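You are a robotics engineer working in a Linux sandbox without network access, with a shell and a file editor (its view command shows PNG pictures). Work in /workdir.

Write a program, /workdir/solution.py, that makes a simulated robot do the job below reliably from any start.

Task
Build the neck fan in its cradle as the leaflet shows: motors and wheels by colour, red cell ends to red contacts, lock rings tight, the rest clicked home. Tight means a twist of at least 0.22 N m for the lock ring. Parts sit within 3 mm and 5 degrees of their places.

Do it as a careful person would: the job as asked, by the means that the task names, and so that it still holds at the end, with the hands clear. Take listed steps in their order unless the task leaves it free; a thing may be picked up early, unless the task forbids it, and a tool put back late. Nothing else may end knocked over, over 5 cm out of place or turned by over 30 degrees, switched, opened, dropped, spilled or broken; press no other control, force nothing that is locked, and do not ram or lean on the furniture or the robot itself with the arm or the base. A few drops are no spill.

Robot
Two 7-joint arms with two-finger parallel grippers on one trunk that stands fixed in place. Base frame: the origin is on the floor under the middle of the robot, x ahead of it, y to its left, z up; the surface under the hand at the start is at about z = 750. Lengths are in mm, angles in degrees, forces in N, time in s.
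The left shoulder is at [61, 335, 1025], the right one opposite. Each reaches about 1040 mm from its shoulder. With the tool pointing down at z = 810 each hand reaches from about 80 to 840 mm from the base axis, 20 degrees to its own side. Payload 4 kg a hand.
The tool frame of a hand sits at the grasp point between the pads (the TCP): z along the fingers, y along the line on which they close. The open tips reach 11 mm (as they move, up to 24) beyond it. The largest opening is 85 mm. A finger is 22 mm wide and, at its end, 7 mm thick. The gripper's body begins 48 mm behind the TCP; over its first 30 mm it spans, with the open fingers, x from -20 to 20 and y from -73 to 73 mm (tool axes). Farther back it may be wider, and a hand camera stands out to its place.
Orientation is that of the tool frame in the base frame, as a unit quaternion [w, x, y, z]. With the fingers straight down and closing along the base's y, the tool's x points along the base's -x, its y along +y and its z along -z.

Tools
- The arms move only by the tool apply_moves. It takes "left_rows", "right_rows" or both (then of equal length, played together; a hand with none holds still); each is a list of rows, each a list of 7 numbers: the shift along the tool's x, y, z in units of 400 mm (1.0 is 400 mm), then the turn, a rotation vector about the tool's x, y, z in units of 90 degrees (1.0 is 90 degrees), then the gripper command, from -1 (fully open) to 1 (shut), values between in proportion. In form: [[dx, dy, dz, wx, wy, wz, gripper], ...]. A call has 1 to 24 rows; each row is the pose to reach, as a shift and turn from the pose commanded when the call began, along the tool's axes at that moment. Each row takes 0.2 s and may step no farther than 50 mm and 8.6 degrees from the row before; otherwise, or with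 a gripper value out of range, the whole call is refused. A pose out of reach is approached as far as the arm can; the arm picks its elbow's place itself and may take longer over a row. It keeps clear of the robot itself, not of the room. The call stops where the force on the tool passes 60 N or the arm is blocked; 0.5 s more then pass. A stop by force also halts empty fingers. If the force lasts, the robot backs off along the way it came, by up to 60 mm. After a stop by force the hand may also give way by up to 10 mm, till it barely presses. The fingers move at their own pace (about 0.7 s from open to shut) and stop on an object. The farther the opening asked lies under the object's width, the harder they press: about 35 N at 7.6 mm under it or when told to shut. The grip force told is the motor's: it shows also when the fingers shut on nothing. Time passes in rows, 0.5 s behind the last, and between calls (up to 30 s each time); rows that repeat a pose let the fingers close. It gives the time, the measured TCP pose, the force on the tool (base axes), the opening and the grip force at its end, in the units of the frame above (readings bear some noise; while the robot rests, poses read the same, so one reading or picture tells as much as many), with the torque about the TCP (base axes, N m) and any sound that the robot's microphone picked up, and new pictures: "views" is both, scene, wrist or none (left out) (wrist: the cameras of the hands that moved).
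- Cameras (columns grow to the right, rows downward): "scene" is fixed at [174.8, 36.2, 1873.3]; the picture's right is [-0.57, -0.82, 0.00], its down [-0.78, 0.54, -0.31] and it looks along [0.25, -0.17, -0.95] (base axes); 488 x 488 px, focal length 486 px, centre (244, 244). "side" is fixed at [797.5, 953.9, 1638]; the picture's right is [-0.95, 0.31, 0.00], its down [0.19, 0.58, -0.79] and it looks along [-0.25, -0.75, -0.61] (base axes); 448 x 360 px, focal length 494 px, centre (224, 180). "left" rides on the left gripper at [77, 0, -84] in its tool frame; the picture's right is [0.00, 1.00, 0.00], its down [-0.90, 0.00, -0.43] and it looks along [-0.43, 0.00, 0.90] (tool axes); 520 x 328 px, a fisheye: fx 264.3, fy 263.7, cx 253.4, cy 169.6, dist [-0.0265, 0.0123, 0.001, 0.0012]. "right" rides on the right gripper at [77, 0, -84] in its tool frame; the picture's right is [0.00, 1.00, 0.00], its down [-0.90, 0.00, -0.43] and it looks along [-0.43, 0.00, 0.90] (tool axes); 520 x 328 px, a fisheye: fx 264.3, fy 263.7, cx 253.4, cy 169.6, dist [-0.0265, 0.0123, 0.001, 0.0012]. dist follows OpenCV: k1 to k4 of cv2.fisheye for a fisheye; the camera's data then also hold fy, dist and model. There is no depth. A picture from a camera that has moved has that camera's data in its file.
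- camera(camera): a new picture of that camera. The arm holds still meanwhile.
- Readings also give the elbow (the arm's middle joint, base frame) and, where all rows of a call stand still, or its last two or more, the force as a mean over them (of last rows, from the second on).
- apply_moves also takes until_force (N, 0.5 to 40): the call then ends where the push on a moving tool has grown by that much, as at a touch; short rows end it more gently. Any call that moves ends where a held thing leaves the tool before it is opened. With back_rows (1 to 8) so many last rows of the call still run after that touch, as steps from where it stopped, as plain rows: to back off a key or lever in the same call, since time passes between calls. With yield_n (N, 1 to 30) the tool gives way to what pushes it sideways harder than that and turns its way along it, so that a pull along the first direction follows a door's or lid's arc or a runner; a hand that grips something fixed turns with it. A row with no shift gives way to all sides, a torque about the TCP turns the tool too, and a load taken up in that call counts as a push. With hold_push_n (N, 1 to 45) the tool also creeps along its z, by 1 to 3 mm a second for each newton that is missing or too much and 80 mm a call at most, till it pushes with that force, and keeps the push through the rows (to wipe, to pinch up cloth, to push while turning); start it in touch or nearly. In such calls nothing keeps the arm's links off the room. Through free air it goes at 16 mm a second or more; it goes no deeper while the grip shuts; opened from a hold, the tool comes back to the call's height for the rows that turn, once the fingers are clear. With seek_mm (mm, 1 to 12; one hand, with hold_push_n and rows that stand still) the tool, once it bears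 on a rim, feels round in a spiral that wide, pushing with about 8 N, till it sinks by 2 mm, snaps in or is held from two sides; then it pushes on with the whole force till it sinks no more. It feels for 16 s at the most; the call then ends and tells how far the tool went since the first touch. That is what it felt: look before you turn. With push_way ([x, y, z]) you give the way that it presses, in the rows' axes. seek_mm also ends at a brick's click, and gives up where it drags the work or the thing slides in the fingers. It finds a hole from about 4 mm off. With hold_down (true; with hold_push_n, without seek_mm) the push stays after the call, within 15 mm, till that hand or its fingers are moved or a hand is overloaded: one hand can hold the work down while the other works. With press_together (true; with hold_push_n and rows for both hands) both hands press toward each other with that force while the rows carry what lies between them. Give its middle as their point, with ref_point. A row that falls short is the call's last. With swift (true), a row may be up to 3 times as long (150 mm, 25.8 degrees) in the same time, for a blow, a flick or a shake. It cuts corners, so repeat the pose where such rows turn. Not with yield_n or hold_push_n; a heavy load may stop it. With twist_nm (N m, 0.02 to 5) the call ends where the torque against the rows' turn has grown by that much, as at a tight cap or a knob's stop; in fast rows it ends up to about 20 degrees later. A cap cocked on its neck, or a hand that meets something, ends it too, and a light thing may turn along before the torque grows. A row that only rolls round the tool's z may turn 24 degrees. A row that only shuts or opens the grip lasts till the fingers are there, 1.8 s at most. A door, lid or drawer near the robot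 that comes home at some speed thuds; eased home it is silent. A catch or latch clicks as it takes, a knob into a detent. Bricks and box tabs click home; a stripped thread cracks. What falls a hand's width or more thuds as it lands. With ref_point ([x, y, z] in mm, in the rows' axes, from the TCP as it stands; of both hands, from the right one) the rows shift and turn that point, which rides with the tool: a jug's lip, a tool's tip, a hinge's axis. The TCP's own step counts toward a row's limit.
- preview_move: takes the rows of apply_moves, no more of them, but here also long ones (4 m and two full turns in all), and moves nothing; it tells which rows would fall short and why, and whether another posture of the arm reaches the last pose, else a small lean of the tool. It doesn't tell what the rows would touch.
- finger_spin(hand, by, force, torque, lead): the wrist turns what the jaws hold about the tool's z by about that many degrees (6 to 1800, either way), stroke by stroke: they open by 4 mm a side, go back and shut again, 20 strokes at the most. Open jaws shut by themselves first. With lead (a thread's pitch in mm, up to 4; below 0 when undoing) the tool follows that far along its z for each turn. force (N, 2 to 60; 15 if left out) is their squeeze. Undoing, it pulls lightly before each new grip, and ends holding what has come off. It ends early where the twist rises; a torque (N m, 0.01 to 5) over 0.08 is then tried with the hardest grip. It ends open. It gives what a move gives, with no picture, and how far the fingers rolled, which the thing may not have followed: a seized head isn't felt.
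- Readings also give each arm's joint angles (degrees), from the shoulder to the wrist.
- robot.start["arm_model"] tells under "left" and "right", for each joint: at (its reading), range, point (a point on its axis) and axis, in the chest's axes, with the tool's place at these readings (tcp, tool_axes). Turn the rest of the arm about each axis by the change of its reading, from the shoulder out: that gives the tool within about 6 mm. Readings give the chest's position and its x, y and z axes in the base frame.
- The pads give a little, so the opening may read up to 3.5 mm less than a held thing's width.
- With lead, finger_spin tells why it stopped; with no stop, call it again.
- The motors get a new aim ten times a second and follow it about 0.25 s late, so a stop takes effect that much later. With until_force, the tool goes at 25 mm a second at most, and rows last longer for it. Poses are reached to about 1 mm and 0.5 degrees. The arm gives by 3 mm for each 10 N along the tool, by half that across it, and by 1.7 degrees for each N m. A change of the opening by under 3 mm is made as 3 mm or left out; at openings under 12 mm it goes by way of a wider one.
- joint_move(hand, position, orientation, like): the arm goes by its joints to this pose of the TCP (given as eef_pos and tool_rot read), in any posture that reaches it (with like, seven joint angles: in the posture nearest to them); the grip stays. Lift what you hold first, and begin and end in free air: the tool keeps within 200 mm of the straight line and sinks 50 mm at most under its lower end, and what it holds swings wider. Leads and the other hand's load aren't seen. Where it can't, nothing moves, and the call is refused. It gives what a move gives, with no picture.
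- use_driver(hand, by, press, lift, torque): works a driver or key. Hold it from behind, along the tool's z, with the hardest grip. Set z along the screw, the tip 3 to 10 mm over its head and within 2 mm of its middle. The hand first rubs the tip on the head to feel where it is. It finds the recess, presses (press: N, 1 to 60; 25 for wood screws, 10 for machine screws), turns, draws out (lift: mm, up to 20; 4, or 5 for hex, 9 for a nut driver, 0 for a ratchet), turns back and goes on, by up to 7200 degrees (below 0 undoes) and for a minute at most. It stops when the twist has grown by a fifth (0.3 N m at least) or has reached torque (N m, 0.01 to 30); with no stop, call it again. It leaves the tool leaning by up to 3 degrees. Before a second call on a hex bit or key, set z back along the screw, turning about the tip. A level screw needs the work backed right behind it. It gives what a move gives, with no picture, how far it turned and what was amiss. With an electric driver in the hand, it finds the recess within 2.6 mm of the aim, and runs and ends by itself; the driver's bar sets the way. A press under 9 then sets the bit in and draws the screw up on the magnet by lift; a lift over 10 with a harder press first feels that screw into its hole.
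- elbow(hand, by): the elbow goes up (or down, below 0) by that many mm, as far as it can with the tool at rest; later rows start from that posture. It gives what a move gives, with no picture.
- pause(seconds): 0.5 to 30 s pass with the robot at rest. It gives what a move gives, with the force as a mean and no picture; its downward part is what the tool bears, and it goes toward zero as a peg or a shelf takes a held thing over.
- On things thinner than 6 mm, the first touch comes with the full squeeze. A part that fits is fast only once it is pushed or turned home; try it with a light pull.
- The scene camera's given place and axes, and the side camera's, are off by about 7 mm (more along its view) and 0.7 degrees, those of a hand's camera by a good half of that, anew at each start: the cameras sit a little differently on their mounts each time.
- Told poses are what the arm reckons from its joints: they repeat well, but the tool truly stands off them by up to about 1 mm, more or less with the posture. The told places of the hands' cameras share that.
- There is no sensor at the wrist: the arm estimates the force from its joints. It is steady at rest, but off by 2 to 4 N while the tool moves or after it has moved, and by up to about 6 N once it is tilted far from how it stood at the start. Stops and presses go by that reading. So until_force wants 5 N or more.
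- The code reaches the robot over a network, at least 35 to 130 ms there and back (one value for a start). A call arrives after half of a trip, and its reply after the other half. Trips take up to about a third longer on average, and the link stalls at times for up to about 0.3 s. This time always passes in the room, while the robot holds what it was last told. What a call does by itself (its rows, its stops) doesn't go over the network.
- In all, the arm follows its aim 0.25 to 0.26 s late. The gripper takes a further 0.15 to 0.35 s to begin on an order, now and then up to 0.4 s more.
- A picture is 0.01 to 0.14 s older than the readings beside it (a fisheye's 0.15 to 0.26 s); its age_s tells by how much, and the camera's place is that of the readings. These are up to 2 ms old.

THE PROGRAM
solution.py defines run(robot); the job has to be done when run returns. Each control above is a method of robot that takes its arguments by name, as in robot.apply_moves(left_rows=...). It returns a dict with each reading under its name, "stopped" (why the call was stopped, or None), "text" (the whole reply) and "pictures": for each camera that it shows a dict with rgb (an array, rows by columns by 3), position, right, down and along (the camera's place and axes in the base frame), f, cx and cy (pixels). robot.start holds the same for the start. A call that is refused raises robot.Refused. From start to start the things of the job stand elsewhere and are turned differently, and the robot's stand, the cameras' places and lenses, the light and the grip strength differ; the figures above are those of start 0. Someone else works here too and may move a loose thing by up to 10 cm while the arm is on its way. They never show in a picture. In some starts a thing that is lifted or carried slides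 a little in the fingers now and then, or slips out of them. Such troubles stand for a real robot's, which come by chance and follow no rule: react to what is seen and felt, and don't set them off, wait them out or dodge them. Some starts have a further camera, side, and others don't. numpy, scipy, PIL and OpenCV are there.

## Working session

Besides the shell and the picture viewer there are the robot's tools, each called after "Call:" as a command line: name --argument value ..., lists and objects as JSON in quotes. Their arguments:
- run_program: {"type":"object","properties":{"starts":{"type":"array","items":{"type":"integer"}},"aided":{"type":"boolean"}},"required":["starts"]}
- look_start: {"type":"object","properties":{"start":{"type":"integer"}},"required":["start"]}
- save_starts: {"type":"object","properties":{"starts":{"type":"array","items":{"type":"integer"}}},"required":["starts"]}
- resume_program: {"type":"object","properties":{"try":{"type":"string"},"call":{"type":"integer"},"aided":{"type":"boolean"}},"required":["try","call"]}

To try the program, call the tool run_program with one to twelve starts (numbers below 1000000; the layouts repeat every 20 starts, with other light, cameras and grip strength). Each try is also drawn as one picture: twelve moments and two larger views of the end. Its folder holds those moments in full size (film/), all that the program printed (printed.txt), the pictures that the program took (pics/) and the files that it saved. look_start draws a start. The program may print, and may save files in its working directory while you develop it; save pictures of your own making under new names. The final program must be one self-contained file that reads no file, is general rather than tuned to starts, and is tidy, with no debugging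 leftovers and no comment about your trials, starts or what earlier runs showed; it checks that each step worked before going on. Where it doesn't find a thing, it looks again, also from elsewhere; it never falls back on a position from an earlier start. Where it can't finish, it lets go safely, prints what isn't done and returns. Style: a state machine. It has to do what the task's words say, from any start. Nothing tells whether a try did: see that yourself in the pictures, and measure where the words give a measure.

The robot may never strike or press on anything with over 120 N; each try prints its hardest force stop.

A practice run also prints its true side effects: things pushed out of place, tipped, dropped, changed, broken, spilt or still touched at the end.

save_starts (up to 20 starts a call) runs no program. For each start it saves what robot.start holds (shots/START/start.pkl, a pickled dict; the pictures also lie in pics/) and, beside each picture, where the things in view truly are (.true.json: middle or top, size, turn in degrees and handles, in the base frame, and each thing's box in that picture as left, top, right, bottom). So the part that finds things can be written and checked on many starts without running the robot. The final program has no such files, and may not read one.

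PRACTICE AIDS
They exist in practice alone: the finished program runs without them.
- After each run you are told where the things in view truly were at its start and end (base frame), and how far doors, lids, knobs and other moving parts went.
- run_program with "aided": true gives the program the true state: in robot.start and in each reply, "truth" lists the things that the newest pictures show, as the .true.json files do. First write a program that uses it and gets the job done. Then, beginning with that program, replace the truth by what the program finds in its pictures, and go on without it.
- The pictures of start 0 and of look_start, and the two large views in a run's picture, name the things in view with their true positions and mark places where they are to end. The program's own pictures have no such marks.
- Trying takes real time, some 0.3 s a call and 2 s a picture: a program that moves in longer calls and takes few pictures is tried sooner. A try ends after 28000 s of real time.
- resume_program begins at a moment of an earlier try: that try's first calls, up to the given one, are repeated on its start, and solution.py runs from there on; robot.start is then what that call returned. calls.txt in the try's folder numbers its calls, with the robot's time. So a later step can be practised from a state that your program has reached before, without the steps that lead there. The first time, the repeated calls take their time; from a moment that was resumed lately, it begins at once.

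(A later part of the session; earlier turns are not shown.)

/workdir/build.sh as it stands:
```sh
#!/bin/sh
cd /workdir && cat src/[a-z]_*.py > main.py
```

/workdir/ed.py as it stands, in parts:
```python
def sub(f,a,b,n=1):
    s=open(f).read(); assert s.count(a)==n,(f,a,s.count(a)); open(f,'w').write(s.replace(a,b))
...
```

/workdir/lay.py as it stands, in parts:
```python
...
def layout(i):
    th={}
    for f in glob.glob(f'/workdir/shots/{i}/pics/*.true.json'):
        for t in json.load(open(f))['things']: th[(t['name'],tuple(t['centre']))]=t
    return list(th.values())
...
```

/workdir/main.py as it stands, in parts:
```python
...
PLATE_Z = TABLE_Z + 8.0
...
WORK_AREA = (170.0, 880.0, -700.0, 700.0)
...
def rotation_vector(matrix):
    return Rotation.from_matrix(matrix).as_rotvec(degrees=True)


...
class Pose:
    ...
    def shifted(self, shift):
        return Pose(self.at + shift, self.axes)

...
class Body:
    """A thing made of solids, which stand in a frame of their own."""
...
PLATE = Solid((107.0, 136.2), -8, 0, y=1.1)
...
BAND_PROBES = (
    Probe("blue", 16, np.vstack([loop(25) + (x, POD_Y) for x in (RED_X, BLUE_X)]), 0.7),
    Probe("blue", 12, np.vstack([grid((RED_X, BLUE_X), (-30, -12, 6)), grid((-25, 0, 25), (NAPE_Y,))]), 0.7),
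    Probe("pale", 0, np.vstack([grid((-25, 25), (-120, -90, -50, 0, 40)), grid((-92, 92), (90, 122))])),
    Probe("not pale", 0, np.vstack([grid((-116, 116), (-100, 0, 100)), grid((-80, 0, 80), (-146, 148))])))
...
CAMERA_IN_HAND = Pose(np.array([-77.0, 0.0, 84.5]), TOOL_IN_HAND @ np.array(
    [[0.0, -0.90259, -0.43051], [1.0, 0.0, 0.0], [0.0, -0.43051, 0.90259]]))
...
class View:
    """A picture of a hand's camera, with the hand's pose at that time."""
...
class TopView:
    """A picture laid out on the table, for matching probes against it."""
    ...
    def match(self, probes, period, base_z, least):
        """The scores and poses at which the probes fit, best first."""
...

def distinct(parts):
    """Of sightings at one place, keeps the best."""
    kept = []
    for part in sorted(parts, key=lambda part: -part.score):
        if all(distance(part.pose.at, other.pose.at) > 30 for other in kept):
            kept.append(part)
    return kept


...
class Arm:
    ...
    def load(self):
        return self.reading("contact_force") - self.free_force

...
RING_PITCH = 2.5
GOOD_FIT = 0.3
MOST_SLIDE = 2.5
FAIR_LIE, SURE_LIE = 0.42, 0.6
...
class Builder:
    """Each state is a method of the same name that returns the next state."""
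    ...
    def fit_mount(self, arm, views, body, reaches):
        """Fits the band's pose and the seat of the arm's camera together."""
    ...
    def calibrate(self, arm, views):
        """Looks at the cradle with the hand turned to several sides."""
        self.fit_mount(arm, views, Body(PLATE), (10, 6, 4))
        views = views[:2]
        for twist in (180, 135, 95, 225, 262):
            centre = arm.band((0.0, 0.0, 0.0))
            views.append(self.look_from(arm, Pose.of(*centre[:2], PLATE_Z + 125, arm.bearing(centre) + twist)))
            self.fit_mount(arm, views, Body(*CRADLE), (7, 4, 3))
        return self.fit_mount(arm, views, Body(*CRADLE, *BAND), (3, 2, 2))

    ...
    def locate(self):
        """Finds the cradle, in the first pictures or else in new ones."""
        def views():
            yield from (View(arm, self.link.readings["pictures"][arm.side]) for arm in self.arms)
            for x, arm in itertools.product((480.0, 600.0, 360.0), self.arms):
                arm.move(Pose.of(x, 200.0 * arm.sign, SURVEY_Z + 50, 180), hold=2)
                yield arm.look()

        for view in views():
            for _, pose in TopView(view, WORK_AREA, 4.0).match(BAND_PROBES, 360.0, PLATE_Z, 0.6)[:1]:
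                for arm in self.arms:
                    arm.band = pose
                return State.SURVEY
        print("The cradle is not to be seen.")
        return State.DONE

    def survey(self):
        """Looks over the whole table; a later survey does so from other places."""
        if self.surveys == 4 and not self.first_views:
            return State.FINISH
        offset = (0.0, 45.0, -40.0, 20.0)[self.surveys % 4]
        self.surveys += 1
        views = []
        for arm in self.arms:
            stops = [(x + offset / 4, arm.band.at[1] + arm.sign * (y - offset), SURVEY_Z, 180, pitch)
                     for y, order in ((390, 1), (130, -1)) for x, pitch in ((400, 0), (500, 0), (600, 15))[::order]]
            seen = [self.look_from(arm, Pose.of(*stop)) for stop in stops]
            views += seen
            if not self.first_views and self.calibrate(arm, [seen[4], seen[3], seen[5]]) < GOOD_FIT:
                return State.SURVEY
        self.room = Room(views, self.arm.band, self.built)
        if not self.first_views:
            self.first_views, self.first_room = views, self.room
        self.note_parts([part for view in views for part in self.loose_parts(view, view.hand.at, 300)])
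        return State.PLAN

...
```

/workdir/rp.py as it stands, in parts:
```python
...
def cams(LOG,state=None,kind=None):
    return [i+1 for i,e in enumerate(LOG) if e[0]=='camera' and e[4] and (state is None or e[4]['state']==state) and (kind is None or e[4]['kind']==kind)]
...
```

```bash
cd /workdir && sed -n 330,600p src/f_machine.py
```

```text
        move = self.move
        arm, part = move.arm, move.part
        if self.pinch(grasp_pose(arm, part.kind, part.pose, move.grasp_yaw), part.kind.width, 2.5):
            self.held = in_hand(arm.pose, part.pose, move.grasp_yaw)
            return State.CARRY
        return State.PLAN if self.tries < 3 else self.lose(part)

    def pinch(self, hand, width, slack):
        """Comes down to a pose and shuts the fingers. True if they got there and hold something this wide."""
        arm, gap = self.arm, self.arm.gap
        if any(arm.lower(hand @ Pose.of(z=back)) for back in (6.0, 0.0)):
            arm.shift(1.5 * UP)
        if arm.pose.at[2] < hand.at[2] + slack:
            arm.set_gap(0.0)
            if -1.6 * slack < arm.opening - width < slack:
                return True
            arm.set_gap(gap)
        self.failed_grips.append(hand)
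        self.rise(arm)
        return False

    def count_try(self):
        self.tries += 1
        return self.tries <= MOST_TRIES

    def carry(self):
        """Brings the part over its goal, no higher than it takes to clear the band."""
        move = self.move
        goal = move.arm.band @ move.goal if move.seat else move.goal
        highest = PLATE_Z + max(solid.top for solid in self.built)
        over = goal.shifted((highest + 14 - goal.at[2]) * UP) @ self.held.inverse
        self.travel(move.arm, over, over.at[2], hold=3)
        return State.ALIGN if move.seat else State.SET_DOWN

    def put_back(self):
        """Sends the held part back to where it lay, to be gripped anew."""
        self.move = replace(self.move, goal=self.move.part.pose, seat=None)
        self.regrips += 1
        return State.CARRY

    def set_down(self):
        move = self.move
        move.arm.lower((move.goal @ self.held.inverse).shifted(-10 * UP))
        move.part.pose = move.goal
        self.let_go(APPROACH_PLAY)
        self.rise(move.arm)
        return State.PLAN

    def let_go(self, play):
        self.held = None
        self.arm.set_gap(self.move.part.kind.width + play)

    def align(self):
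        """Measures the held part and its seat in one picture."""
        arm = self.move.arm
        view = arm.look()
        gripped = self.held
        self.held, quality = self.fit_held(view)
        if (np.linalg.norm(self.held.at - gripped.at) > MOST_SLIDE or quality < GOOD_FIT) and self.regrips < 4:
            return self.put_back()
        view.hide((view.hand @ self.held)(self.move.part.kind.body.hull))
        arm.band = self.fit_band(arm, view)
        return State.INSERT

    def insert(self):
        """Lowers the part into its seat and pushes it home."""
        move = self.move
        arm, kind = move.arm, move.part.kind
        home = arm.band @ move.goal @ self.held.inverse
        self.link.clicks = 0
        touched = arm.descend(home.shifted((kind.rim + 2) * UP))
        if kind is CELL:
            self.lay_in(arm, home)
        elif not touched:
            arm.lower(home.shifted(-5 * UP))
        gentle = kind in (RED_WHEEL, BLUE_WHEEL, CELL)      # pressed in the grip, these would wedge
        if not gentle and arm.pose.at[2] - home.at[2] > kind.rests + 1.8:
            arm.seek(4, 10)
        if self.link.clicks < 1 and arm.pose.at[2] - home.at[2] > (9.0 if gentle else kind.rests + 2.5):
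            return self.put_back()
        if kind is RING:
            return State.SCREW
        if kind.push and not gentle and self.link.clicks < 1:
            arm.press(kind.push)
        self.let_go(kind.play)
        return State.CHECK

    def lay_in(self, arm, home):
        """Tries a cell at several places between its contacts. The fingers stay over the tray's walls."""
        for along in (0.0, 1.2, -1.2, 2.4, -2.4, 3.6, -3.6):
            aim = home @ Pose.of(x=along)
            if along:
                arm.move(aim.shifted((arm.pose.at[2] + 3 - aim.at[2]) * UP), hold=1)
            arm.lower(aim.shifted(4 * UP))
            if arm.pose.at[2] - home.at[2] < CELL.rests + 2:
                return

    def screw(self):
        """Turns the lock ring down until the twist rises."""
        move = self.move
        arm = move.arm
        upright = Pose.of(*(arm.band @ move.goal).at[:2], arm.pose.at[2], arm.pose.yaw)
        if np.degrees(np.linalg.norm(arm.pose.axes[:2, 2])) > 1.5:
            self.let_go(RING.play)
            arm.move(upright)
        self.held = None
        reply = self.link.call("finger_spin", hand=arm.side, by=1200, torque=RING_TORQUE, lead=RING_PITCH)
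        tight, rolled = "twist" in (reply["stopped"] or ""), reply["fingers rolled"]
        if tight and rolled < 300:      # too soon, so it sits askew
            self.link.call("finger_spin", hand=arm.side, by=-rolled - 120, lead=-RING_PITCH)
        self.link.clicks = int(tight and rolled >= 300)
        arm.gap = 0.0
        self.let_go(RING.play)
        return State.CHECK

    def check(self):
        """Counts the part as fitted if it has clicked or come tight and stands at the right height."""
        move = self.move
        home = self.link.clicks >= 1 if move.part.kind.feel_gap is None else self.feel_home()
        self.rise(move.arm)
        if not home:
            return self.lose(move.part, (move.arm.band @ move.goal).at)
        self.filled.append(move.seat)
        self.room.add(move.seat.solids)
        self.parts.remove(move.part)
        self.steps = [rest for step in self.steps if (rest := [seat for seat in step if seat is not move.seat])]
        self.tries, self.regrips, self.failed_grips = 0, 0, []
        return State.PLAN

    def feel_home(self):
        """Feels the part's height with the fingertips, and presses it home if it isn't yet."""
        arm, kind = self.arm, self.move.part.kind
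        top = (arm.band @ self.move.goal)((kind.body.height + finger_reach(kind.feel_gap)) * UP)
        top = Pose.of(*top, arm.pose.yaw)

        def excess():
            arm.lower(top.shifted(-4 * UP))
            return arm.pose.at[2] - top.at[2]

        arm.shift((top.at[2] + 16 - arm.pose.at[2]) * UP)
        arm.set_gap(kind.feel_gap)
        if arm.opening > kind.feel_gap + 4:
            self.let_go(kind.play)
            return False
        arm.move(top.shifted(11 * UP))
        proud = excess()
        for radius in (3.5, 4.5, 5.5) if kind is not RING else ():
            if kind.rests + 1.5 < proud < 10:
                arm.stir(radius)
                arm.move(top.shifted((proud + 2) * UP))
                proud = excess()
        if kind.push and (self.link.clicks < 1 or proud > 1.2) and -1.8 < proud < kind.rests + 1.5:
            arm.press(kind.push + 4)
            proud = arm.pose.at[2] - top.at[2]
        return abs(proud) < 1.8 and (self.link.clicks >= 1 or kind is GRILLE or (kind.push and proud < 0.2))

    def after_drop(self, state):
        """Picks up the thread after the part has left the fingers."""
        if state is State.INSERT:
            self.let_go(self.move.part.kind.play)
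            return State.CHECK
        self.held = None
        self.rise(self.arm)
        return self.lose(self.fallen if state is State.RESCUE else self.move.part, self.arm.pose.at)

    def lose(self, part, *leads):
        """Strikes a part from the known ones."""
        self.parts = [other for other in self.parts if other is not part]
        return self.miss(part.kind, *leads, part.middle)

    def miss(self, kind, *leads):
        """Notes what is missing and where it may be."""
        self.lost, self.leads = kind, list(leads)
        return State.HUNT if self.count_try() else State.FINISH

    def hunt(self):
        """Looks for the lost part by taking the first pictures of the table again and comparing them."""
        views = [self.look_from(first.arm, first.hand) for first in self.first_views]
        room = self.room = Room(views, self.arm.band, self.built)
        for view, seat in itertools.product(views, self.filled):
            view.hide((view.arm.band @ seat.pose)(seat.kind.body.hull))
        things = [thing for thing in new_things(views, self.first_views) if room.clearance[room.cells(thing[None])] > -20]
        things.sort(key=lambda thing: 2 * self.is_known(thing) + self.first_room.small[room.cells(thing[None])][0])
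        things = things[:6]
        self.leads = things + [lead for lead in self.leads if all(distance(lead, thing) > 10 for thing in things)]
        return State.IDENTIFY

    def identify(self):
        """Looks closely at the leads, to tell where the lost part is and how it lies."""
        sightings = []
        while self.leads and all(seen.score < SURE_LIE for seen in sightings):
            sightings += self.measure_lie(self.lost, self.leads.pop(0)[:2])
        if not sightings:
            return State.SURVEY
        part = self.fallen = max(sightings, key=lambda seen: seen.score)
        pose = part.pose
        self.room.leave_out(part)
        if abs(pose.pitch if part.kind is CELL else pose.tilt) < 6 and abs(pose.at[2] - TABLE_Z) < 3:
            standing = replace(part, pose=Pose.of(*pose.at[:2], TABLE_Z, pose.yaw))
            grips = [grasp_pose(arm, part.kind, standing.pose, grasp_yaw)
                     for arm in self.arms for _, grasp_yaw, _ in grasps(arm, standing, self.room, self.parts)]
            if grips and all(self.grip_risk(grip, part.kind.width + APPROACH_PLAY) < 2 for grip in grips):
                self.parts.append(standing)
                return State.PLAN
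        return State.RESCUE

    def grip_risk(self, grip, opening):
        return self.room.clash(grip(finger_points(opening))) + self.failures(grip)

    def failures(self, grip):
        """Grows with the number of grips like this one that have failed."""
        return sum(8 * ramp(distance(grip.at, failed.at), 14, 4) for failed in self.failed_grips
                   if abs(grip.axes[:, 1] @ failed.axes[:, 1]) > 0.9)

    def rescue(self):
        """Turns the fallen part over, or lays it where there is room to do so."""
        part = self.fallen
        way = min((way for arm in self.arms for ways in (turnings, shifts) for way in ways(arm, part, self.room)),
                  key=lambda way: way.cost + self.failures(way.grip), default=None)
        if way is None:
            return State.SURVEY
        arm = way.arm
        self.take_up(arm)
        arm.gap = way.opening
        self.stand_over(way.grip)
        arm.move(way.grip @ Pose.of(z=65), hold=2)
        if not self.pinch(way.grip, way.width, 4.0):
            self.stand_over(way.grip)
            self.leads.insert(0, part.middle)
            return State.IDENTIFY if self.count_try() else State.FINISH
        self.lay_down(way, (arm.pose.inverse @ part.pose)(part.kind.body.hull))
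        return self.miss(part.kind, way.release.at)

    def stand_over(self, hand):
        self.travel(self.arm, self.arm.leaning(Pose.of(*hand.at[:2], TRAVEL_Z + 15, hand.yaw)))

    def lay_down(self, way, hull):
        """Carries a fallen part to its new place and lowers it until it, or nearly the hand, is on the table."""
        arm = way.arm
        self.stand_over(way.grip)
        self.stand_over(way.release)
        hand = way.release(np.vstack([finger_points(way.width + APPROACH_PLAY), HAND_POINTS]))
        release = way.release.shifted((TABLE_Z - min(way.release(hull)[:, 2].min() + 5, hand[:, 2].min() - 3)) * UP)
        arm.move(release.shifted(50 * UP))
        arm.lower(release)
        arm.set_gap(way.width + APPROACH_PLAY)
        self.stand_over(release)

    def finish(self):
        """Lays down what is still held and takes both hands away."""
        if self.held is not None:
            self.arm.lower(self.arm.pose.shifted(-90 * UP))
            self.let_go(self.move.part.kind.play)
        for arm in sorted(self.arms, key=lambda arm: arm.pose.at[2]):
            self.park(arm)
        return State.DONE


def run(robot):
    Builder(robot).run()
```

```bash
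cd /workdir && cat dev.py && cat rp.py && cat drops.py && ls runs | tr '\n' ' ' && df -h /workdir | tail -1
```

```text
"""dev wrapper: logs states, fits and truth to trace.txt / log.pkl (keeps the tool reply short)"""
import sys,pickle,time,traceback,importlib,numpy as np
sys.path.insert(0,'/workdir')
import main as M
NM={'red wheel':'red blower wheel','blue wheel':'blue blower wheel','cell':'battery cell'}
OUT=[];LOG=[];ST={'truth':[],'t0':time.time()}
def say(*a): OUT.append(' '.join(str(np.round(x,2).tolist()) if isinstance(x,(np.ndarray,np.floating)) else (f'{x:.2f}' if isinstance(x,float) else str(x)) for x in a))
def things(r):
    t=r.get('truth'); return (t['things'] if isinstance(t,dict) else t) or []
def near(name,p):
    c=[t for t in ST['truth'] if t['name']==NM.get(name,name)]
    if not c: return ''
    t=min(c,key=lambda t:np.linalg.norm(np.array(t['centre'])-p)); return f"TRUE {t['centre']} y{t['yaw']} t{t['tilt']} z{t['foot_top_z']}"
def hook(cls,name,after):
    f=getattr(cls,name)
    def g(s,*a,**k):
        r=f(s,*a,**k); after(s,r,*a,**k); return r
    setattr(cls,name,g)
def pp(p): return np.array([*p.at,p.yaw,p.pitch])
def snapshot(kw):
    b=ST['b']; arm=[a for a in b.arms if a.side==kw['camera']]
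    if not arm: return None
    arm=arm[0]; P=lambda p:None if p is None else (p.at.copy(),p.axes.copy()); m=b.move
    return dict(state=ST['snap'][-1][0],mount=P(arm.mount),band=P(arm.band),held=P(b.held),kind=m and m.part.kind.name,pose=m and P(m.part.pose),gy=m and m.grasp_yaw,goal=m and P(m.goal),filled=[str(x) for x in b.filled],truth=ST['truth'])
import io,os,json
class Pk(pickle.Pickler):
    def persistent_id(s,o):
        if isinstance(o,M.Kind): return ('kind',o.name)
        if isinstance(o,M.Seat): return ('seat',str(o))
        if isinstance(o,M.Link): return ('link',0)
        if isinstance(o,(M.View,M.Room)):
            if id(o) not in ST['big']: ST['big'][id(o)]=o
            return ('big',id(o))
def load_state(b,blob,big):
    made={}
    class U(pickle.Unpickler):
        def persistent_load(s,p):
            if p[0]=='kind': return [k for k in M.KINDS if k.name==p[1]][0]
            if p[0]=='seat': return [x for st in M.STEPS for x in st if str(x)==p[1]][0]
            if p[0]=='big':
                if p[1] not in made:
                    o=big[p[1]]
                    if isinstance(o,tuple):
                        class L: readings=o[2]
                        o=M.View(M.Arm(L,o[0]),o[1]); o.rd=L.readings
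                    made[p[1]]=o
                return made[p[1]]
            return b.link if p[0]=='link' else None
    d=U(io.BytesIO(blob)).load()
    for a in d['arms']:
        fresh=M.Arm(b.link,a.side).__dict__; a.__dict__={**fresh,**a.__dict__}
    b.__dict__.update(d)
    for v in b.first_views: v.arm=[a for a in b.arms if a.side==v.arm.side][0]
def save_state(b,n):
    f=io.BytesIO(); Pk(f).dump(b.__dict__); ST['states'][len(LOG)+ST['base'],n]=f.getvalue()
def install(robot):
    call=M.Link.call
    def logged(s,control,**kw):
        try: r=getattr(s.robot,control)(**kw)
        except Exception as e: say('   EXC',control,e); raise
        if 'left_eef_pos' in r and things(r) is not None: pass
        if things(r): ST['truth']=things(r)
        LOG.append((control,kw,r,r if 'left_eef_pos' in r else s.readings,snapshot(kw) if control=='camera' else None))
        ex=[l[:110] for l in r['text'].split('\n') if l.startswith(('heard','stopped','fingers rolled','the left tool','the right tool')) or 'reach' in l]
        ex=[l for l in ex if 'as much as was asked' not in l and 'force on the tool changed' not in l]
        if ex: say('     #%d'%(len(LOG)+ST['base']),*ex)
        class R:
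            pass
        rr=R(); setattr(rr,control,lambda **k:r); real=s.robot; s.robot=rr
        try: return call(s,control,**kw)
        finally: s.robot=real
    M.Link.call=logged
    B=M.Builder
    for st in M.State:
        n=st.name.lower()
        if hasattr(B,n):
            def mk(n,f):
                def g(s):
                    say(f"{n} #{len(LOG)+ST['base']} t={s.link.readings['time_s']:.0f}"); ST['snap'].append((n,len(LOG))); save_state(s,n)
                    r=f(s)
                    if n=='plan' and r is M.State.INSPECT:
                        m=s.move; say('== ',m.seat or 'RELAY '+m.part.kind.name,m.arm.side,'cost',float(m.cost),'from',pp(m.part.pose)[:4].round(),'gy',m.grasp_yaw,'goal',pp(m.goal).round())
                    if n=='survey': say('  parts',' | '.join(f"{p.kind.name} {p.pose.at[0]:.0f},{p.pose.at[1]:.0f} {p.score:.2f}" for p in s.parts))
                    if n=='grasp': say('  opening',s.move.arm.opening,'held',pp(s.held) if s.held else None)
                    return r
                return g
            setattr(B,n,mk(n,getattr(B,n)))
    ST['snap']=[]
    hook(M.Arm,'look',lambda s,r:setattr(r,'rd',{k:v for k,v in s.link.readings.items() if k.startswith(('left','right'))}))
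    def tru(k,p):
        return near(k.name,p)
    fl=M.fit_lie
    def fit_lie(k,V,p,floors):
        r=fl(k,V,p,floors); c=r[0]((0,0,k.body.height/2)); say('  lie at',np.round(p),len(V),'floors',np.array(floors),'->',c.round(1),'tilt',round(r[0].tilt),'q',r[1],'col',float(M.colour_share(k,V,r[0])),tru(k,c)); return r
    M.fit_lie=fit_lie
    hook(B,'hunt',lambda s,r:say('  leads',[np.round(l[:2]).tolist() for l in s.leads]))
    hook(B,'pinch',lambda s,r,h,w,sh:say('  pinch',r,'width',float(w),'opening',s.arm.opening,'at',pp(h).round(),'tilt',round(h.tilt),'risk',float(s.grip_risk(h,w+6))) if not r or ST['snap'][-1][0]=='rescue' else None)
    ld=B.lay_down
    def lay_down(s,way,hull):
        say('  way',way.arm.side,'cost',float(way.cost),'grip',pp(way.grip).round(),'release',pp(way.release).round(),'tilt',round(way.release.tilt)); ld(s,way,hull)
    B.lay_down=lay_down
    if ST.get('inject'):
        carry=B.carry; seen=set()
        def throw(s):
            m=s.move; rng=ST['rng']
            if m.seat is None or str(m.seat) in seen or not ST['inject'](m.seat,rng): return carry(s)
            seen.add(str(m.seat)); arm=m.arm; P=M.Pose; f=rng.uniform(.1,.8); p=(1-f)*m.part.pose.at[:2]+f*(arm.band@m.goal).at[:2]; p[0]=np.clip(p[0],380,600)
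            on=M.within(M.PLATE.size,*arm.band.inverse((*p,0))[:2],130)
            pitch=rng.choice([-50,70,70,70]); z=(850 if on else 815)+rng.uniform(0,25); d=arm.bearing(p)+(100 if pitch>0 else 200); flick=rng.integers(2)
            say('   ! THROW at',p.round(),'pitch',pitch)
            arm.shift((880-arm.pose.at[2])*M.UP); arm.move(P.of(*p,900,d)); arm.move(P.of(*p,z,d,pitch)); arm.gap=85.; v=rng.uniform(-10,10,2)
            try: arm.play([P.of(*(p+v*i),z+4*i,d,pitch-np.sign(pitch)*22*max(0,i-2)*flick) for i in range(1,6)],swift=True)
            except M.Dropped: pass
            arm.move(P.of(*p,900,d)); raise M.Dropped
        B.carry=throw
    hook(B,'calibrate',lambda s,r,arm,v:say('  calib',arm.side,'q',r,'band',pp(arm.band)[[0,1,3]],'mount',arm.mount.at-M.CAMERA_IN_HAND.at,M.rotation_vector(M.CAMERA_IN_HAND.axes.T@arm.mount.axes)))
    hook(B,'fit_part',lambda s,r,p,v:say('  fit',len(v),pp(r[0]),'q',r[1],near(p.kind.name,r[0].at) if len(v)==2 or r[1]<.3 else ''))
    def fh(s,r,v):
        k=s.move.part.kind; c=(0,0,k.body.height/2+.2); e=(v.hand@s.held)(c); t=[t for t in ST['truth'] if t['name']==NM.get(k.name,k.name)]
        t=min(t,key=lambda t:np.linalg.norm(t['centre']-e)) if t else None
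        say('  held fit moved',r[0](c)-s.held(c),'q',r[1],*(('TRUE moved',(v.hand.axes.T@(t['centre']-e)).round(1),'tilt',t['tilt']) if t else ()))
    hook(B,'fit_held',fh)
    hook(B,'fit_band',lambda s,r,arm,v:say('  band',pp(r)[[0,1,3]],'same' if r is arm.band else ''))
    def rel(arm):
        b=ST['b']; m=b.move
        if not m or not m.seat or ST['snap'][-1][0] not in('insert','check','take_out','screw'): return arm.pose.at
        g=arm.band@m.goal
        if b.held is not None: return (arm.pose@b.held).at-g.at
        return arm.pose.at-g((m.part.kind.body.height+M.finger_reach(arm.gap))*M.UP)
    hook(M.Arm,'lower',lambda s,r,t:say('    touch',rel(s)) if r else None)
    hook(M.Arm,'descend',lambda s,r,t,**k:say('    descended err',s.pose.at-t.at))
    ease=M.Arm.ease
    def e2(s): say('    pushed',rel(s),'load',s.load,'clicks',s.link.clicks); ease(s)
    M.Arm.ease=e2
    hook(M.Arm,'stir',lambda s,r,*a:say('    stir',*a))
    hook(M.Arm,'seek',lambda s,r,*a:say('    seek done'))
def run(robot,resume=None,inject=None,seed=0):
    ST['inject']=inject; ST['rng']=np.random.default_rng(seed+int(abs(robot.start['left_eef_pos'][0])*10)); ST['big']={}
    importlib.reload(M); OUT.clear(); LOG.clear(); install(robot); b=ST['b']=M.Builder(robot); c0=time.process_time(); ST['states']={}; ST['base']=0
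    if things(robot.start): ST['truth']=things(robot.start)
    if resume:
        d,call,name=resume; ST['base']=call
        load_state(b,pickle.load(open(f'/workdir/runs/{d}/states.pkl','rb'))[call,name],pickle.load(open(f'/workdir/runs/{d}/big.pkl','rb')))
        M.Builder.locate=lambda s:M.State[name.upper()]
    try: b.run()
    except Exception: say(traceback.format_exc()); print(traceback.format_exc()[-600:])
    finally:
        say('cpu',time.process_time()-c0)
        open('trace.txt','w').write('\n'.join(OUT)+'\n'); pickle.dump((robot.start,LOG),open('log.pkl','wb')); pickle.dump(ST['states'],open('states.pkl','wb'))
        pickle.dump({k:(o.arm.side,o.lens,o.rd) if isinstance(o,M.View) else o for k,o in ST['big'].items()},open('big.pkl','wb'))
"""offline helpers: rebuild views from a run's log, draw overlays"""
import sys,pickle,glob,os,numpy as np,cv2
sys.path.insert(0,'/workdir')
import main as M
from main import Pose
np.set_printoptions(precision=2,suppress=True,linewidth=150)
K={k.name:k for k in M.KINDS}
NM={'red wheel':'red blower wheel','blue wheel':'blue blower wheel','cell':'battery cell'}
def load(n):
    d=glob.glob('/workdir/runs/%03d_*'%n); return pickle.load(open(d[0]+'/log.pkl','rb'))
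class L:
    def __init__(s,rd): s.readings=rd
def view(LOG,i):
    """i = 1-based call number of a camera call"""
    c,kw,r,rd,st=LOG[i-1]; arm=M.Arm(L(rd),kw['camera']); arm.mount=Pose(*st['mount']); arm.band=Pose(*st['band'])
    v=M.View(arm,r['pictures'][arm.side]); v.st=st; v.rgb=r['pictures'][arm.side]['rgb']
    t=r.get('truth'); v.truth=(t['things'] if isinstance(t,dict) else t) or st['truth']; return v
def cams(LOG,state=None,kind=None):
    return [i+1 for i,e in enumerate(LOG) if e[0]=='camera' and e[4] and (state is None or e[4]['state']==state) and (kind is None or e[4]['kind']==kind)]
def true(v,name,p):
    c=[t for t in v.truth if t['name']==NM.get(name,name)]
    return min(c,key=lambda t:np.linalg.norm(np.array(t['centre'])-p)) if c else None
def overlay(v,body,poses,size=170,scale=3,label=''):
    cols=[(0,255,255),(255,0,255),(0,0,255)]
    c=v.project(poses[0]((0,0,min(body.height,20)/2))); x0,y0=(c-size/2).round().astype(int)
    im=cv2.warpAffine(np.ascontiguousarray(v.rgb[...,::-1]),np.array([[scale,0,-x0*scale],[0,scale,-y0*scale]],float),(size*scale,size*scale),flags=cv2.INTER_CUBIC)
    for p,col in zip(poses,cols):
        pts,_=body.edges(p.inverse(v.camera.at)); px=v.project(p(pts)); px=px[v.shows(px)]
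        for q in (px-(x0,y0))*scale: cv2.circle(im,tuple(q.round().astype(int)),1,col,-1)
    cv2.putText(im,label,(3,14),0,0.5,(0,255,255),1); return im
def sheet(ims,cols,out):
    H=max(i.shape[0] for i in ims);W=max(i.shape[1] for i in ims); S=np.zeros((-(-len(ims)//cols)*H,cols*W,3),np.uint8)
    for k,i in enumerate(ims): S[k//cols*H:k//cols*H+i.shape[0],k%cols*W:k%cols*W+i.shape[1]]=i
    cv2.imwrite('/workdir/v/'+out,S)
def relog(n):
    """replays a run's replies through the present program, to add snapshots"""
    import dev; start,LOG=load(n); it=iter(LOG)
    class R:
        class Refused(Exception): pass
        def __getattr__(s,name): return lambda **k: next(it)[2]
    r=R(); r.start=start; os.chdir(glob.glob('/workdir/runs/%03d_*'%n)[0]); dev.run(r)
"""natural drops in logs: where, how fast, where the part came to lie"""
import sys,glob,pickle,re,numpy as np,rp
for d in sorted(x for p in sys.argv[1:] for x in glob.glob(f'runs/{p}*')):
    try: T=open(d+'/trace.txt').read().split('\n')
    except Exception: continue
    hits=[(i,int(m[1]),int(m[2])) for i,l in enumerate(T) if (m:=re.match(r' +#(\d+) stopped in row (\d+).*left the tool',l)) and 'THROW' not in T[i-1]]
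    if not hits: continue
    s,L=pickle.load(open(d+'/log.pkl','rb'))
    for i,c,row in hits:
        if c>len(L): continue
        kind=[l for l in T[:i] if l.startswith('==')][-1][4:22]; st=[l for l in T[:i] if re.match(r'\w+ #',l)][-1].split()[0]
        kw=L[c-1][1]; side='left' if 'left_rows' in kw else 'right'; rows=np.array(kw.get(side+'_rows',[[0]*7])); a=np.array(L[c-2][3][side+'_eef_pos']); b=np.array(L[c-1][3][side+'_eef_pos'])
        nxt=[m for l in T[i:i+40] if (m:=re.search(r'lie at.*TRUE (\[.*?\]) y\S+ t(\d+)',l))]
        print(d[5:],kind,st,f'row {row}/{len(rows)} step {np.linalg.norm(rows[0,:3])*400:.0f}',a.round(),'->',b.round(),*(nxt[0].groups() if nxt else ()))
002_start1 003_start0 004_start0 005_start4 006_start4 007_start4 008_start4 009_start4 010_start4 011_start4 012_start19 013_start19 014_start19 015_start19 016_start19 018_start19 019_start2 020_start2 021_start23 021_start25 021_start26 021_start27 021_start28 021_start29 022_start30 022_start31 022_start32 022_start33 022_start34 022_start35 022_start36 022_start37 023_start35 024_start35 025_start30 026_start23 027_start26 027_start32 027_start37 028_start32 029_start20 029_start21 029_start22 029_start24 029_start30 029_start33 029_start35 029_start37 029_start38 030_start40 030_start41 030_start42 030_start43 030_start44 030_start45 030_start46 030_start47 030_start48 030_start49 /dev/vda        252G  7.4G   74G  10% /
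```

```bash
cd /workdir && cat > t_cal.py <<'E'
"""offline calibration test: caches the survey + calibration pictures of logged runs"""
import sys,glob,pickle,os,numpy as np,rp,main as M
from main import Pose
if sys.argv[1]=='cache':
    C=pickle.load(open('cal.pkl','rb')) if os.path.exists('cal.pkl') else {}
    for d in sorted(x for p in sys.argv[2:] for x in glob.glob(f'runs/{p}*')):
        s,L=pickle.load(open(d+'/log.pkl','rb')); c=rp.cams(L,'survey')[:22]
        t=s.get('truth'); t=(t['things'] if isinstance(t,dict) else t)
        band=[x for x in t if 'band' in x['name']][0]
        for side in ('left','right'):
            cs=[i for i in rp.cams(L,'survey') if L[i-1][1]['camera']==side][:11]
            if len(cs)<11: continue
            keep=lambda rd:{k:v for k,v in rd.items() if k.startswith(side)}
            C[d[5:],side]=dict(true=band['centre'],band=L[cs[0]-1][4]['band'],views=[(L[i-1][2]['pictures'][side],keep(L[i-1][3])) for i in cs])
    pickle.dump(C,open('cal.pkl','wb')); print(len(C)); sys.exit()
C=pickle.load(open('cal.pkl','rb'))
class R:
    start={}
rng=np.random.default_rng(1)
for (name,side),c in C.items():
    if len(sys.argv)>2 and not any(a in name for a in sys.argv[2:]): continue
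    b=M.Builder(R); arm=[a for a in b.arms if a.side==side][0]; V=[]
    for pic,rd in c['views']:
        b.link.readings=rd; V.append(M.View(arm,pic))
    arm.band=Pose(*c['band']).shifted(np.append(rng.normal(0,float(sys.argv[1]),2),0)); it=iter(V[6:]); b.look_from=lambda a,h:next(it)
    g=arm.band.at[:2]-c['true'][:2]
    q=b.calibrate(arm,[V[4],V[3],V[5]])
    print(name,side[0],'guess',g.round(),'q %.2f'%q,'err',(arm.band.at[:2]-c['true'][:2]).round(1),'yaw %.2f'%arm.band.yaw,'mount',(arm.mount.at-M.CAMERA_IN_HAND.at).round(1),M.rotation_vector(M.CAMERA_IN_HAND.axes.T@arm.mount.axes).round(2))
E
python t_cal.py cache 029 030 && time python t_cal.py 0
```

```text
Traceback (most recent call last):
  File "/workdir/t_cal.py", line 9, in <module>
    band=[x for x in t if 'band' in x['name']][0]
         ~~~~~~~~~~~~~~~~~~~~~~~~~~~~~~~~~~~~~^^^
IndexError: list index out of range
```

```bash
cd /workdir && python - <<'E'
import pickle
s,L=pickle.load(open('runs/030_start45/log.pkl','rb'))
t=s['truth']; t=t['things'] if isinstance(t,dict) else t
print([(x['name'],x['centre']) for x in t])
E
```

```text
[('intake grille', [287.0, -307.0, 759.0]), ('intake grille', [366.0, 253.0, 759.0]), ('red motor', [412.0, -271.0, 761.0]), ('blue motor', [376.0, 186.0, 761.0]), ('red blower wheel', [367.0, -176.0, 761.0]), ('blue blower wheel', [514.0, 294.0, 761.0]), ('lock ring', [540.0, -384.0, 758.0]), ('lock ring', [544.0, 403.0, 758.0]), ('battery cell', [620.0, -274.0, 759.0]), ('battery cell', [633.0, 161.0, 759.0]), ('arm cover', [689.0, -387.0, 759.0]), ('arm cover', [354.0, 1.0, 759.0]), ('switch board', [312.0, 358.0, 764.0]), ('switch cover', [382.0, -443.0, 759.0]), ('cell rest', [560.0, 165.0, 754.0]), ('cell rest', [560.0, -215.0, 754.0])]
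```

```bash
cd /workdir && python - <<'E'
import pickle
s,L=pickle.load(open('runs/030_start45/log.pkl','rb'))
n={}
for e in L:
    t=e[2].get('truth'); t=(t['things'] if isinstance(t,dict) else t) or []
    for x in t: n[x['name']]=x['centre']
print(n)
E
cat lay.py
```

```text
{'intake grille': [366.0, 253.0, 759.0], 'red motor': [412.0, -271.0, 761.0], 'blue motor': [376.0, 186.0, 761.0], 'red blower wheel': [367.0, -176.0, 761.0], 'blue blower wheel': [514.0, 294.0, 761.0], 'lock ring': [544.0, 403.0, 758.0], 'battery cell': [633.0, 161.0, 759.0], 'arm cover': [354.0, 1.0, 759.0], 'switch board': [312.0, 358.0, 764.0], 'switch cover': [382.0, -443.0, 759.0], 'cell rest': [560.0, 165.0, 754.0], 'neck band': [550.0, -29.0, 772.0], 'neck fan leaflet': [814.0, 51.0, 883.0]}
import json,glob,pickle
def layout(i):
    th={}
    for f in glob.glob(f'/workdir/shots/{i}/pics/*.true.json'):
        for t in json.load(open(f))['things']: th[(t['name'],tuple(t['centre']))]=t
    return list(th.values())
if __name__=='__main__':
    ab={'intake grille':'G','red motor':'Mr','blue motor':'Mb','red blower wheel':'Wr','blue blower wheel':'Wb','lock ring':'R','battery cell':'C','arm cover':'A','switch board':'B','switch cover':'S','cell rest':'rest','neck band':'BAND'}
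    for i in range(20):
        L=sorted(layout(i),key=lambda t:ab.get(t['name'],t['name']))
        print(i,' '.join(f"{ab.get(t['name'],t['name'])}:{t['centre'][0]:.0f},{t['centre'][1]:.0f}"+(f"/{t['yaw']:.0f}" if ab.get(t['name']) in('C','A','B','S','rest',None) else '')+(f"z{t['centre'][2]:.0f}t{t['tilt']}" if t['name']=='battery cell' else '') for t in L))
```

```bash
cd /workdir && python - <<'E'
s=open('t_cal.py').read()
s=s.replace("""        t=s.get('truth'); t=(t['things'] if isinstance(t,dict) else t)
        band=[x for x in t if 'band' in x['name']][0]
""","""        import lay; band=[x for x in lay.layout(int(d.split('start')[1])%20) if 'band' in x['name']][0]
""")
open('t_cal.py','w').write(s)
E
python t_cal.py cache 029 030 && time python t_cal.py 0
```

```text
Traceback (most recent call last):
  File "/workdir/t_cal.py", line 8, in <module>
    import lay; band=[x for x in lay.layout(int(d.split('start')[1])%20) if 'band' in x['name']][0]
                     ~~~~~~~~~~~~~~~~~~~~~~~~~~~~~~~~~~~~~~~~~~~~~~~~~~~~~~~~~~~~~~~~~~~~~~~~~~~^^^
IndexError: list index out of range
```

```bash
cd /workdir && python - <<'E'
s=open('t_cal.py').read()
s=s.replace("""        import lay; band=[x for x in lay.layout(int(d.split('start')[1])%20) if 'band' in x['name']][0]
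""","""        T=lambda t:(t['things'] if isinstance(t,dict) else t) or []
        band=next(x for e in L for x in T(e[2].get('truth')) if 'band' in x['name'])
""")
open('t_cal.py','w').write(s)
E
python t_cal.py cache 029 030 && time python t_cal.py 0
```

```text
37
029_start20 l guess [-2.  0.] q 0.73 err [0.3 0. ] yaw -0.00 mount [-0.2  2.2  3.1] [-0.39  0.26  0.01]
029_start20 r guess [-2.  0.] q 0.84 err [-0.  -0.6] yaw -0.05 mount [-4.4  0.7 -0.2] [ 0.16  0.14 -0.1 ]
029_start21 l guess [-3. -3.] q 0.75 err [-0.2 -0.1] yaw 0.02 mount [ 0.6  0.6 -1.3] [-0.41  0.2   0.22]
029_start21 r guess [-3. -3.] q 0.82 err [-1.1  0. ] yaw 0.05 mount [-0.2  2.9  2.4] [-0.22  0.43  0.16]
029_start22 l guess [-3. -4.] q 0.85 err [-0.1 -0.4] yaw 0.05 mount [1.  4.3 0.8] [-0.    0.23 -0.32]
029_start22 r guess [-3. -4.] q 0.75 err [ 0.4 -0.3] yaw 0.11 mount [ 2.5 -2.4 -2.7] [-0.13 -0.11 -0.18]
029_start24 l guess [-0.  8.] q 0.84 err [ 0.1 -0. ] yaw -0.05 mount [0.7 0.7 1.5] [-0.05 -0.36  0.12]
029_start24 r guess [-0.  8.] q 0.85 err [-0. -0.] yaw 0.04 mount [ 9.3 -3.9 -8.2] [ 0.38 -0.04  0.19]
029_start30 l guess [1. 6.] q 0.84 err [ 0.  -0.1] yaw -0.07 mount [-4.3  0.3  4. ] [-0.48 -0.15  0.18]
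029_start30 r guess [1. 6.] q 0.84 err [-0.1 -1.1] yaw 0.05 mount [ 1.2 -4.7  3.5] [0.22 0.26 0.05]
029_start33 l guess [ 4. -5.] q 0.81 err [ 0.4 -0. ] yaw -0.03 mount [-5.2 -0.2 -4. ] [-0.39 -0.07  0.53]
029_start33 r guess [ 4. -5.] q 0.86 err [-0.3  0.2] yaw 0.08 mount [-2.3  0.3 -4. ] [ 0.08 -0.11  0.32]
029_start35 l guess [-4. -3.] q 0.79 err [-0.1 -0.5] yaw -0.09 mount [ 0.3 -3.2  4.3] [-0.03  0.19  0.44]
029_start35 r guess [-4. -3.] q 0.86 err [ 0.1 -0.3] yaw -0.03 mount [ 0.9  2.4 -0.6] [ 0.14  0.11 -0.15]
029_start37 l guess [ 2. -8.] q 0.83 err [ 0.3 -0.7] yaw -0.04 mount [ 1.5  1.6 -2.2] [ 0.34  0.15 -0.02]
029_start37 r guess [ 2. -8.] q 0.87 err [ 0.3 -0.5] yaw 0.12 mount [ 0.8 -0.   1.1] [-0.38  0.28 -0.35]
029_start38 l guess [ 3. -4.] q 0.88 err [-0.5 -0.6] yaw -0.04 mount [ 0.3  1.1 -2.7] [-0.08 -0.07  0.59]
029_start38 r guess [ 3. -4.] q 0.76 err [-0.3  0.3] yaw 0.01 mount [ 2.8 -3.3 -7.8] [0.06 0.17 0.31]
030_start40 l guess [-3. 12.] q 0.79 err [ 0.1 -0.2] yaw -0.07 mount [-3.6 -1.9  8.4] [-0.61  0.04  0.38]
030_start40 r guess [-3. 12.] q 0.74 err [ 0.1 -0.4] yaw 0.02 mount [ 2.4 -0.4 -2.4] [-0.16  0.13 -0.43]
030_start41 l guess [ 1. -4.] q 0.78 err [-0.2 -0.1] yaw -0.00 mount [ 2.5  1.2 -4.2] [0.03 0.07 0.53]
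030_start41 r guess [ 1. -4.] q 0.79 err [-0.   0.4] yaw 0.10 mount [ 2.7 -2.8 -8.7] [-0.01  0.08 -0.06]
030_start42 l guess [ 2. -7.] q 0.86 err [-0.3  0.1] yaw 0.01 mount [ 1.7  1.5 -8.5] [ 0.37  0.38 -0.29]
030_start42 r guess [ 2. -7.] q 0.79 err [-0.3 -0.5] yaw -0.05 mount [4.1 2.2 2. ] [ 0.08  0.27 -0.37]
030_start43 l guess [1. 4.] q 0.86 err [-0.2 -0.1] yaw -0.01 mount [-0.5 -1.3  1.1] [0.19 0.09 0.03]
030_start43 r guess [1. 4.] q 0.86 err [-1.1  0.1] yaw 0.08 mount [ 3.5  0.1 -2.2] [0.01 0.24 0.22]
030_start44 l guess [ 0. -6.] q 0.88 err [0.5 0.6] yaw 0.05 mount [ 1.  -2.2 -5.7] [-0.06  0.67 -0.14]
030_start44 r guess [ 0. -6.] q 0.87 err [-0.2 -0.3] yaw 0.02 mount [-1.7 -0.4  2.5] [-0.13  0.28  0.18]
030_start45 l guess [8. 0.] q 0.30 err [21.1  0.4] yaw -0.21 mount [-6.4  1.   5.3] [0.41 0.28 0.15]
030_start46 l guess [-0. -4.] q 0.85 err [-0.1 -0. ] yaw 0.06 mount [ 0.8 -1.1 -1.9] [ 0.05  0.42 -0.2 ]
030_start46 r guess [-0. -4.] q 0.86 err [ 0.3 -0. ] yaw -0.06 mount [ 4.4  1.9 -3.2] [-0.52  0.51  0.31]
030_start47 l guess [-3.  8.] q 0.89 err [-0.6 -0.8] yaw 0.03 mount [-4.7 -4.8  3.8] [-0.55 -0.09 -0.08]
030_start47 r guess [-3.  8.] q 0.81 err [-0.1 -1.2] yaw -0.21 mount [-3.3  2.  -0.4] [ 0.    0.19 -0.17]
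030_start48 l guess [ 2. -4.] q 0.75 err [ 0.1 -0.6] yaw -0.04 mount [-5.5  0.6  2.7] [-0.33  0.35  0.03]
030_start48 r guess [ 2. -4.] q 0.72 err [ 0.  -0.2] yaw 0.04 mount [-1.8 -3.9  6.4] [-0.35 -0.09 -0.01]
030_start49 l guess [-0. -2.] q 0.84 err [0.1 1. ] yaw 0.07 mount [-0.9 -0.1 -0. ] [-0.21  0.42  0.29]
030_start49 r guess [-0. -2.] q 0.86 err [ 0.3 -0.7] yaw -0.15 mount [2.9 2.5 1.7] [ 0.2  -0.2   0.38]
real	0m30.580s
user	0m30.533s
sys	0m0.236s
```

```bash
cd /workdir && cat ed.py && cp -r src bak/src_ctx5 && python - <<'E'
from ed import *
sub(C,'''def distinct(parts):''','''def spot_band(views):
    """The band's pose as the clearest of some pictures shows it, or None."""
    peaks = [peak for view in views for peak in TopView(view, WORK_AREA, 4.0).match(BAND_PROBES, 360.0, PLATE_Z, 0.6)]
    return max(peaks, key=lambda peak: peak[0])[1] if peaks else None


def distinct(parts):''')
sub(F,'''        self.fit_mount(arm, views, Body(PLATE), (10, 6, 4))
''','''        arm.mount, arm.band = CAMERA_IN_HAND, spot_band(views) or arm.band
        self.fit_mount(arm, views, Body(PLATE), (10, 6, 4))
''')
sub(F,'''            for _, pose in TopView(view, WORK_AREA, 4.0).match(BAND_PROBES, 360.0, PLATE_Z, 0.6)[:1]:
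                for arm in self.arms:
                    arm.band = pose
''','''            if band := spot_band([view]):
                for arm in self.arms:
                    arm.band = band
''')
sub(F,"[seen[4], seen[3], seen[5]]) < GOOD_FIT:","[seen[4], seen[3], seen[5]]) < GOOD_CALIBRATION:")
sub(F,"GOOD_FIT = 0.3\n","GOOD_FIT, GOOD_CALIBRATION = 0.3, 0.55\n")
s=open('t_cal.py').read()
s=s.replace("    b=M.Builder(R);","    M.CAMERA_IN_HAND.at[:]=np.array([-77,0,84.5])+rng.normal(0,float(sys.argv[1]),3)\n    b=M.Builder(R);").replace(".shifted(np.append(rng.normal(0,float(sys.argv[1]),2),0))","")
s=s.replace("    print(name,side[0]","    if q<.7 or np.abs(arm.band.at[:2]-c['true'][:2]).max()>1.5 or len(sys.argv)>2: print(name,side[0]")
open('t_cal.py','w').write(s)
E
./build.sh; time python t_cal.py 0; python t_cal.py 0 45; echo; python t_cal.py 4
```

```text
def sub(f,a,b,n=1):
    s=open(f).read(); assert s.count(a)==n,(f,a,s.count(a)); open(f,'w').write(s.replace(a,b))
def between(f,a,b,new):
    s=open(f).read(); i=s.index(a); j=s.index(b,i); open(f,'w').write(s[:i]+new+s[j:])
A,B,C,D,P,F=['/workdir/src/'+x for x in ('a_geometry.py','b_things.py','c_vision.py','d_arm.py','e_plan.py','f_machine.py')]
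030_start45 l guess [8. 0.] q 0.83 err [-0.4  0.1] yaw -0.13 mount [-6.4  2.   5.1] [0.46 0.17 0.07]

real	0m59.254s
user	0m58.828s
sys	0m0.600s
```

Call:
save_starts --starts '[1000,1001,1002,1003,1004,1005,1006,1007,1008,1009,1010,1011,1012,1013,1014,1015,1016,1017,1018,1019]'

```text
shots/1000: start.pkl, pics/000_scene.true.json, pics/000_right.true.json, pics/000_left.true.json, pics/000_side.true.json
shots/1001: start.pkl, pics/000_scene.true.json, pics/000_right.true.json, pics/000_left.true.json, pics/000_side.true.json
shots/1002: start.pkl, pics/000_scene.true.json, pics/000_right.true.json, pics/000_left.true.json, pics/000_side.true.json
shots/1003: start.pkl, pics/000_scene.true.json, pics/000_right.true.json, pics/000_left.true.json, pics/000_side.true.json
shots/1004: start.pkl, pics/000_scene.true.json, pics/000_right.true.json, pics/000_left.true.json, pics/000_side.true.json
shots/1005: start.pkl, pics/000_scene.true.json, pics/000_right.true.json, pics/000_left.true.json, pics/000_side.true.json
shots/1006: start.pkl, pics/000_scene.true.json, pics/000_right.true.json, pics/000_left.true.json, pics/000_side.true.json
shots/1007: start.pkl, pics/000_scene.true.json, pics/000_right.true.json, pics/000_left.true.json, pics/000_side.true.json
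shots/1008: start.pkl, pics/000_scene.true.json, pics/000_right.true.json, pics/000_left.true.json, pics/000_side.true.json
shots/1009: start.pkl, pics/000_scene.true.json, pics/000_right.true.json, pics/000_left.true.json, pics/000_side.true.json
shots/1010: start.pkl, pics/000_scene.true.json, pics/000_right.true.json, pics/000_left.true.json, pics/000_side.true.json
shots/1011: start.pkl, pics/000_scene.true.json, pics/000_right.true.json, pics/000_left.true.json, pics/000_side.true.json
shots/1012: start.pkl, pics/000_scene.true.json, pics/000_right.true.json, pics/000_left.true.json, pics/000_side.true.json
shots/1013: start.pkl, pics/000_scene.true.json, pics/000_right.true.json, pics/000_left.true.json, pics/000_side.true.json
shots/1014: start.pkl, pics/000_scene.true.json, pics/000_right.true.json, pics/000_left.true.json, pics/000_side.true.json
shots/1015: start.pkl, pics/000_scene.true.json, pics/000_right.true.json, pics/000_left.true.json, pics/000_side.true.json
shots/1016: start.pkl, pics/000_scene.true.json, pics/000_right.true.json, pics/000_left.true.json, pics/000_side.true.json
shots/1017: start.pkl, pics/000_scene.true.json, pics/000_right.true.json, pics/000_left.true.json, pics/000_side.true.json
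shots/1018: start.pkl, pics/000_scene.true.json, pics/000_right.true.json, pics/000_left.true.json, pics/000_side.true.json
shots/1019: start.pkl, pics/000_scene.true.json, pics/000_right.true.json, pics/000_left.true.json, pics/000_side.true.json
```

```bash
cd /workdir && python - <<'E'
import pickle,glob,numpy as np
np.set_printoptions(suppress=True,linewidth=170)
s,L=pickle.load(open('runs/030_start47/log.pkl','rb'))
print({k:v for k,v in s.items() if k.startswith('right') or 'chest' in k})
for side in('left','right'):
    m=s['arm_model'][side]; print(m if side=='right' else '')
E
```

```text
{'right_eef_pos': [427.5, -336.6, 1090.5], 'right_tool_rot': [0.0, 0.002, 1.0, 0.0], 'right_contact_force': [0.0, 0.0, 0.0], 'right_ft_torque': [0.0, 0.0, 0.0], 'right_opening': 85.2, 'right_grip_force': 0.1, 'right_joint angles': [119.6, -37.3, 78.0, 91.6, 36.6, 96.0, 139.6], 'right_elbow': [193.1, -542.0, 1363.1], 'chest position': [-0.1, -0.0, 1024.8], 'chest axes': [[1.0, -0.0002, 0.0], [0.0002, 1.0, 0.0], [0.0, 0.0, 1.0]]}

{'at': [119.65, -37.34, 77.95, 91.55, 36.57, 96.04, 139.58], 'range': [[-175.0, 175.0], [-126.0, 126.0], [-175.0, 175.0], [2.0, 145.0], [-175.0, 175.0], [-117.0, 117.0], [-175.0, 175.0]], 'point': [[60.0, -330.0, -128.4], [64.7, -327.3, 0.0], [133.3, -435.1, 167.3], [192.9, -542.4, 338.3], [347.5, -404.9, 364.0], [427.9, -336.7, 375.1], [427.6, -336.5, 207.6]], 'axis': [[0.0, 0.0, 1.0], [-0.8691, -0.4947, 0.0], [-0.3001, 0.5272, -0.795], [-0.566, 0.5724, 0.5932], [-0.7594, -0.6421, -0.105], [-0.6457, 0.7636, 0.0009], [0.0007, -0.0006, 1.0]], 'slides': [False, False, False, False, False, False, False], 'tcp': [427.5, -336.4, 65.6], 'tool_axes': [[-1.0, 0.0035, 0.0007], [0.0035, 1.0, 0.0006], [-0.0007, 0.0006, -1.0]]}
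```

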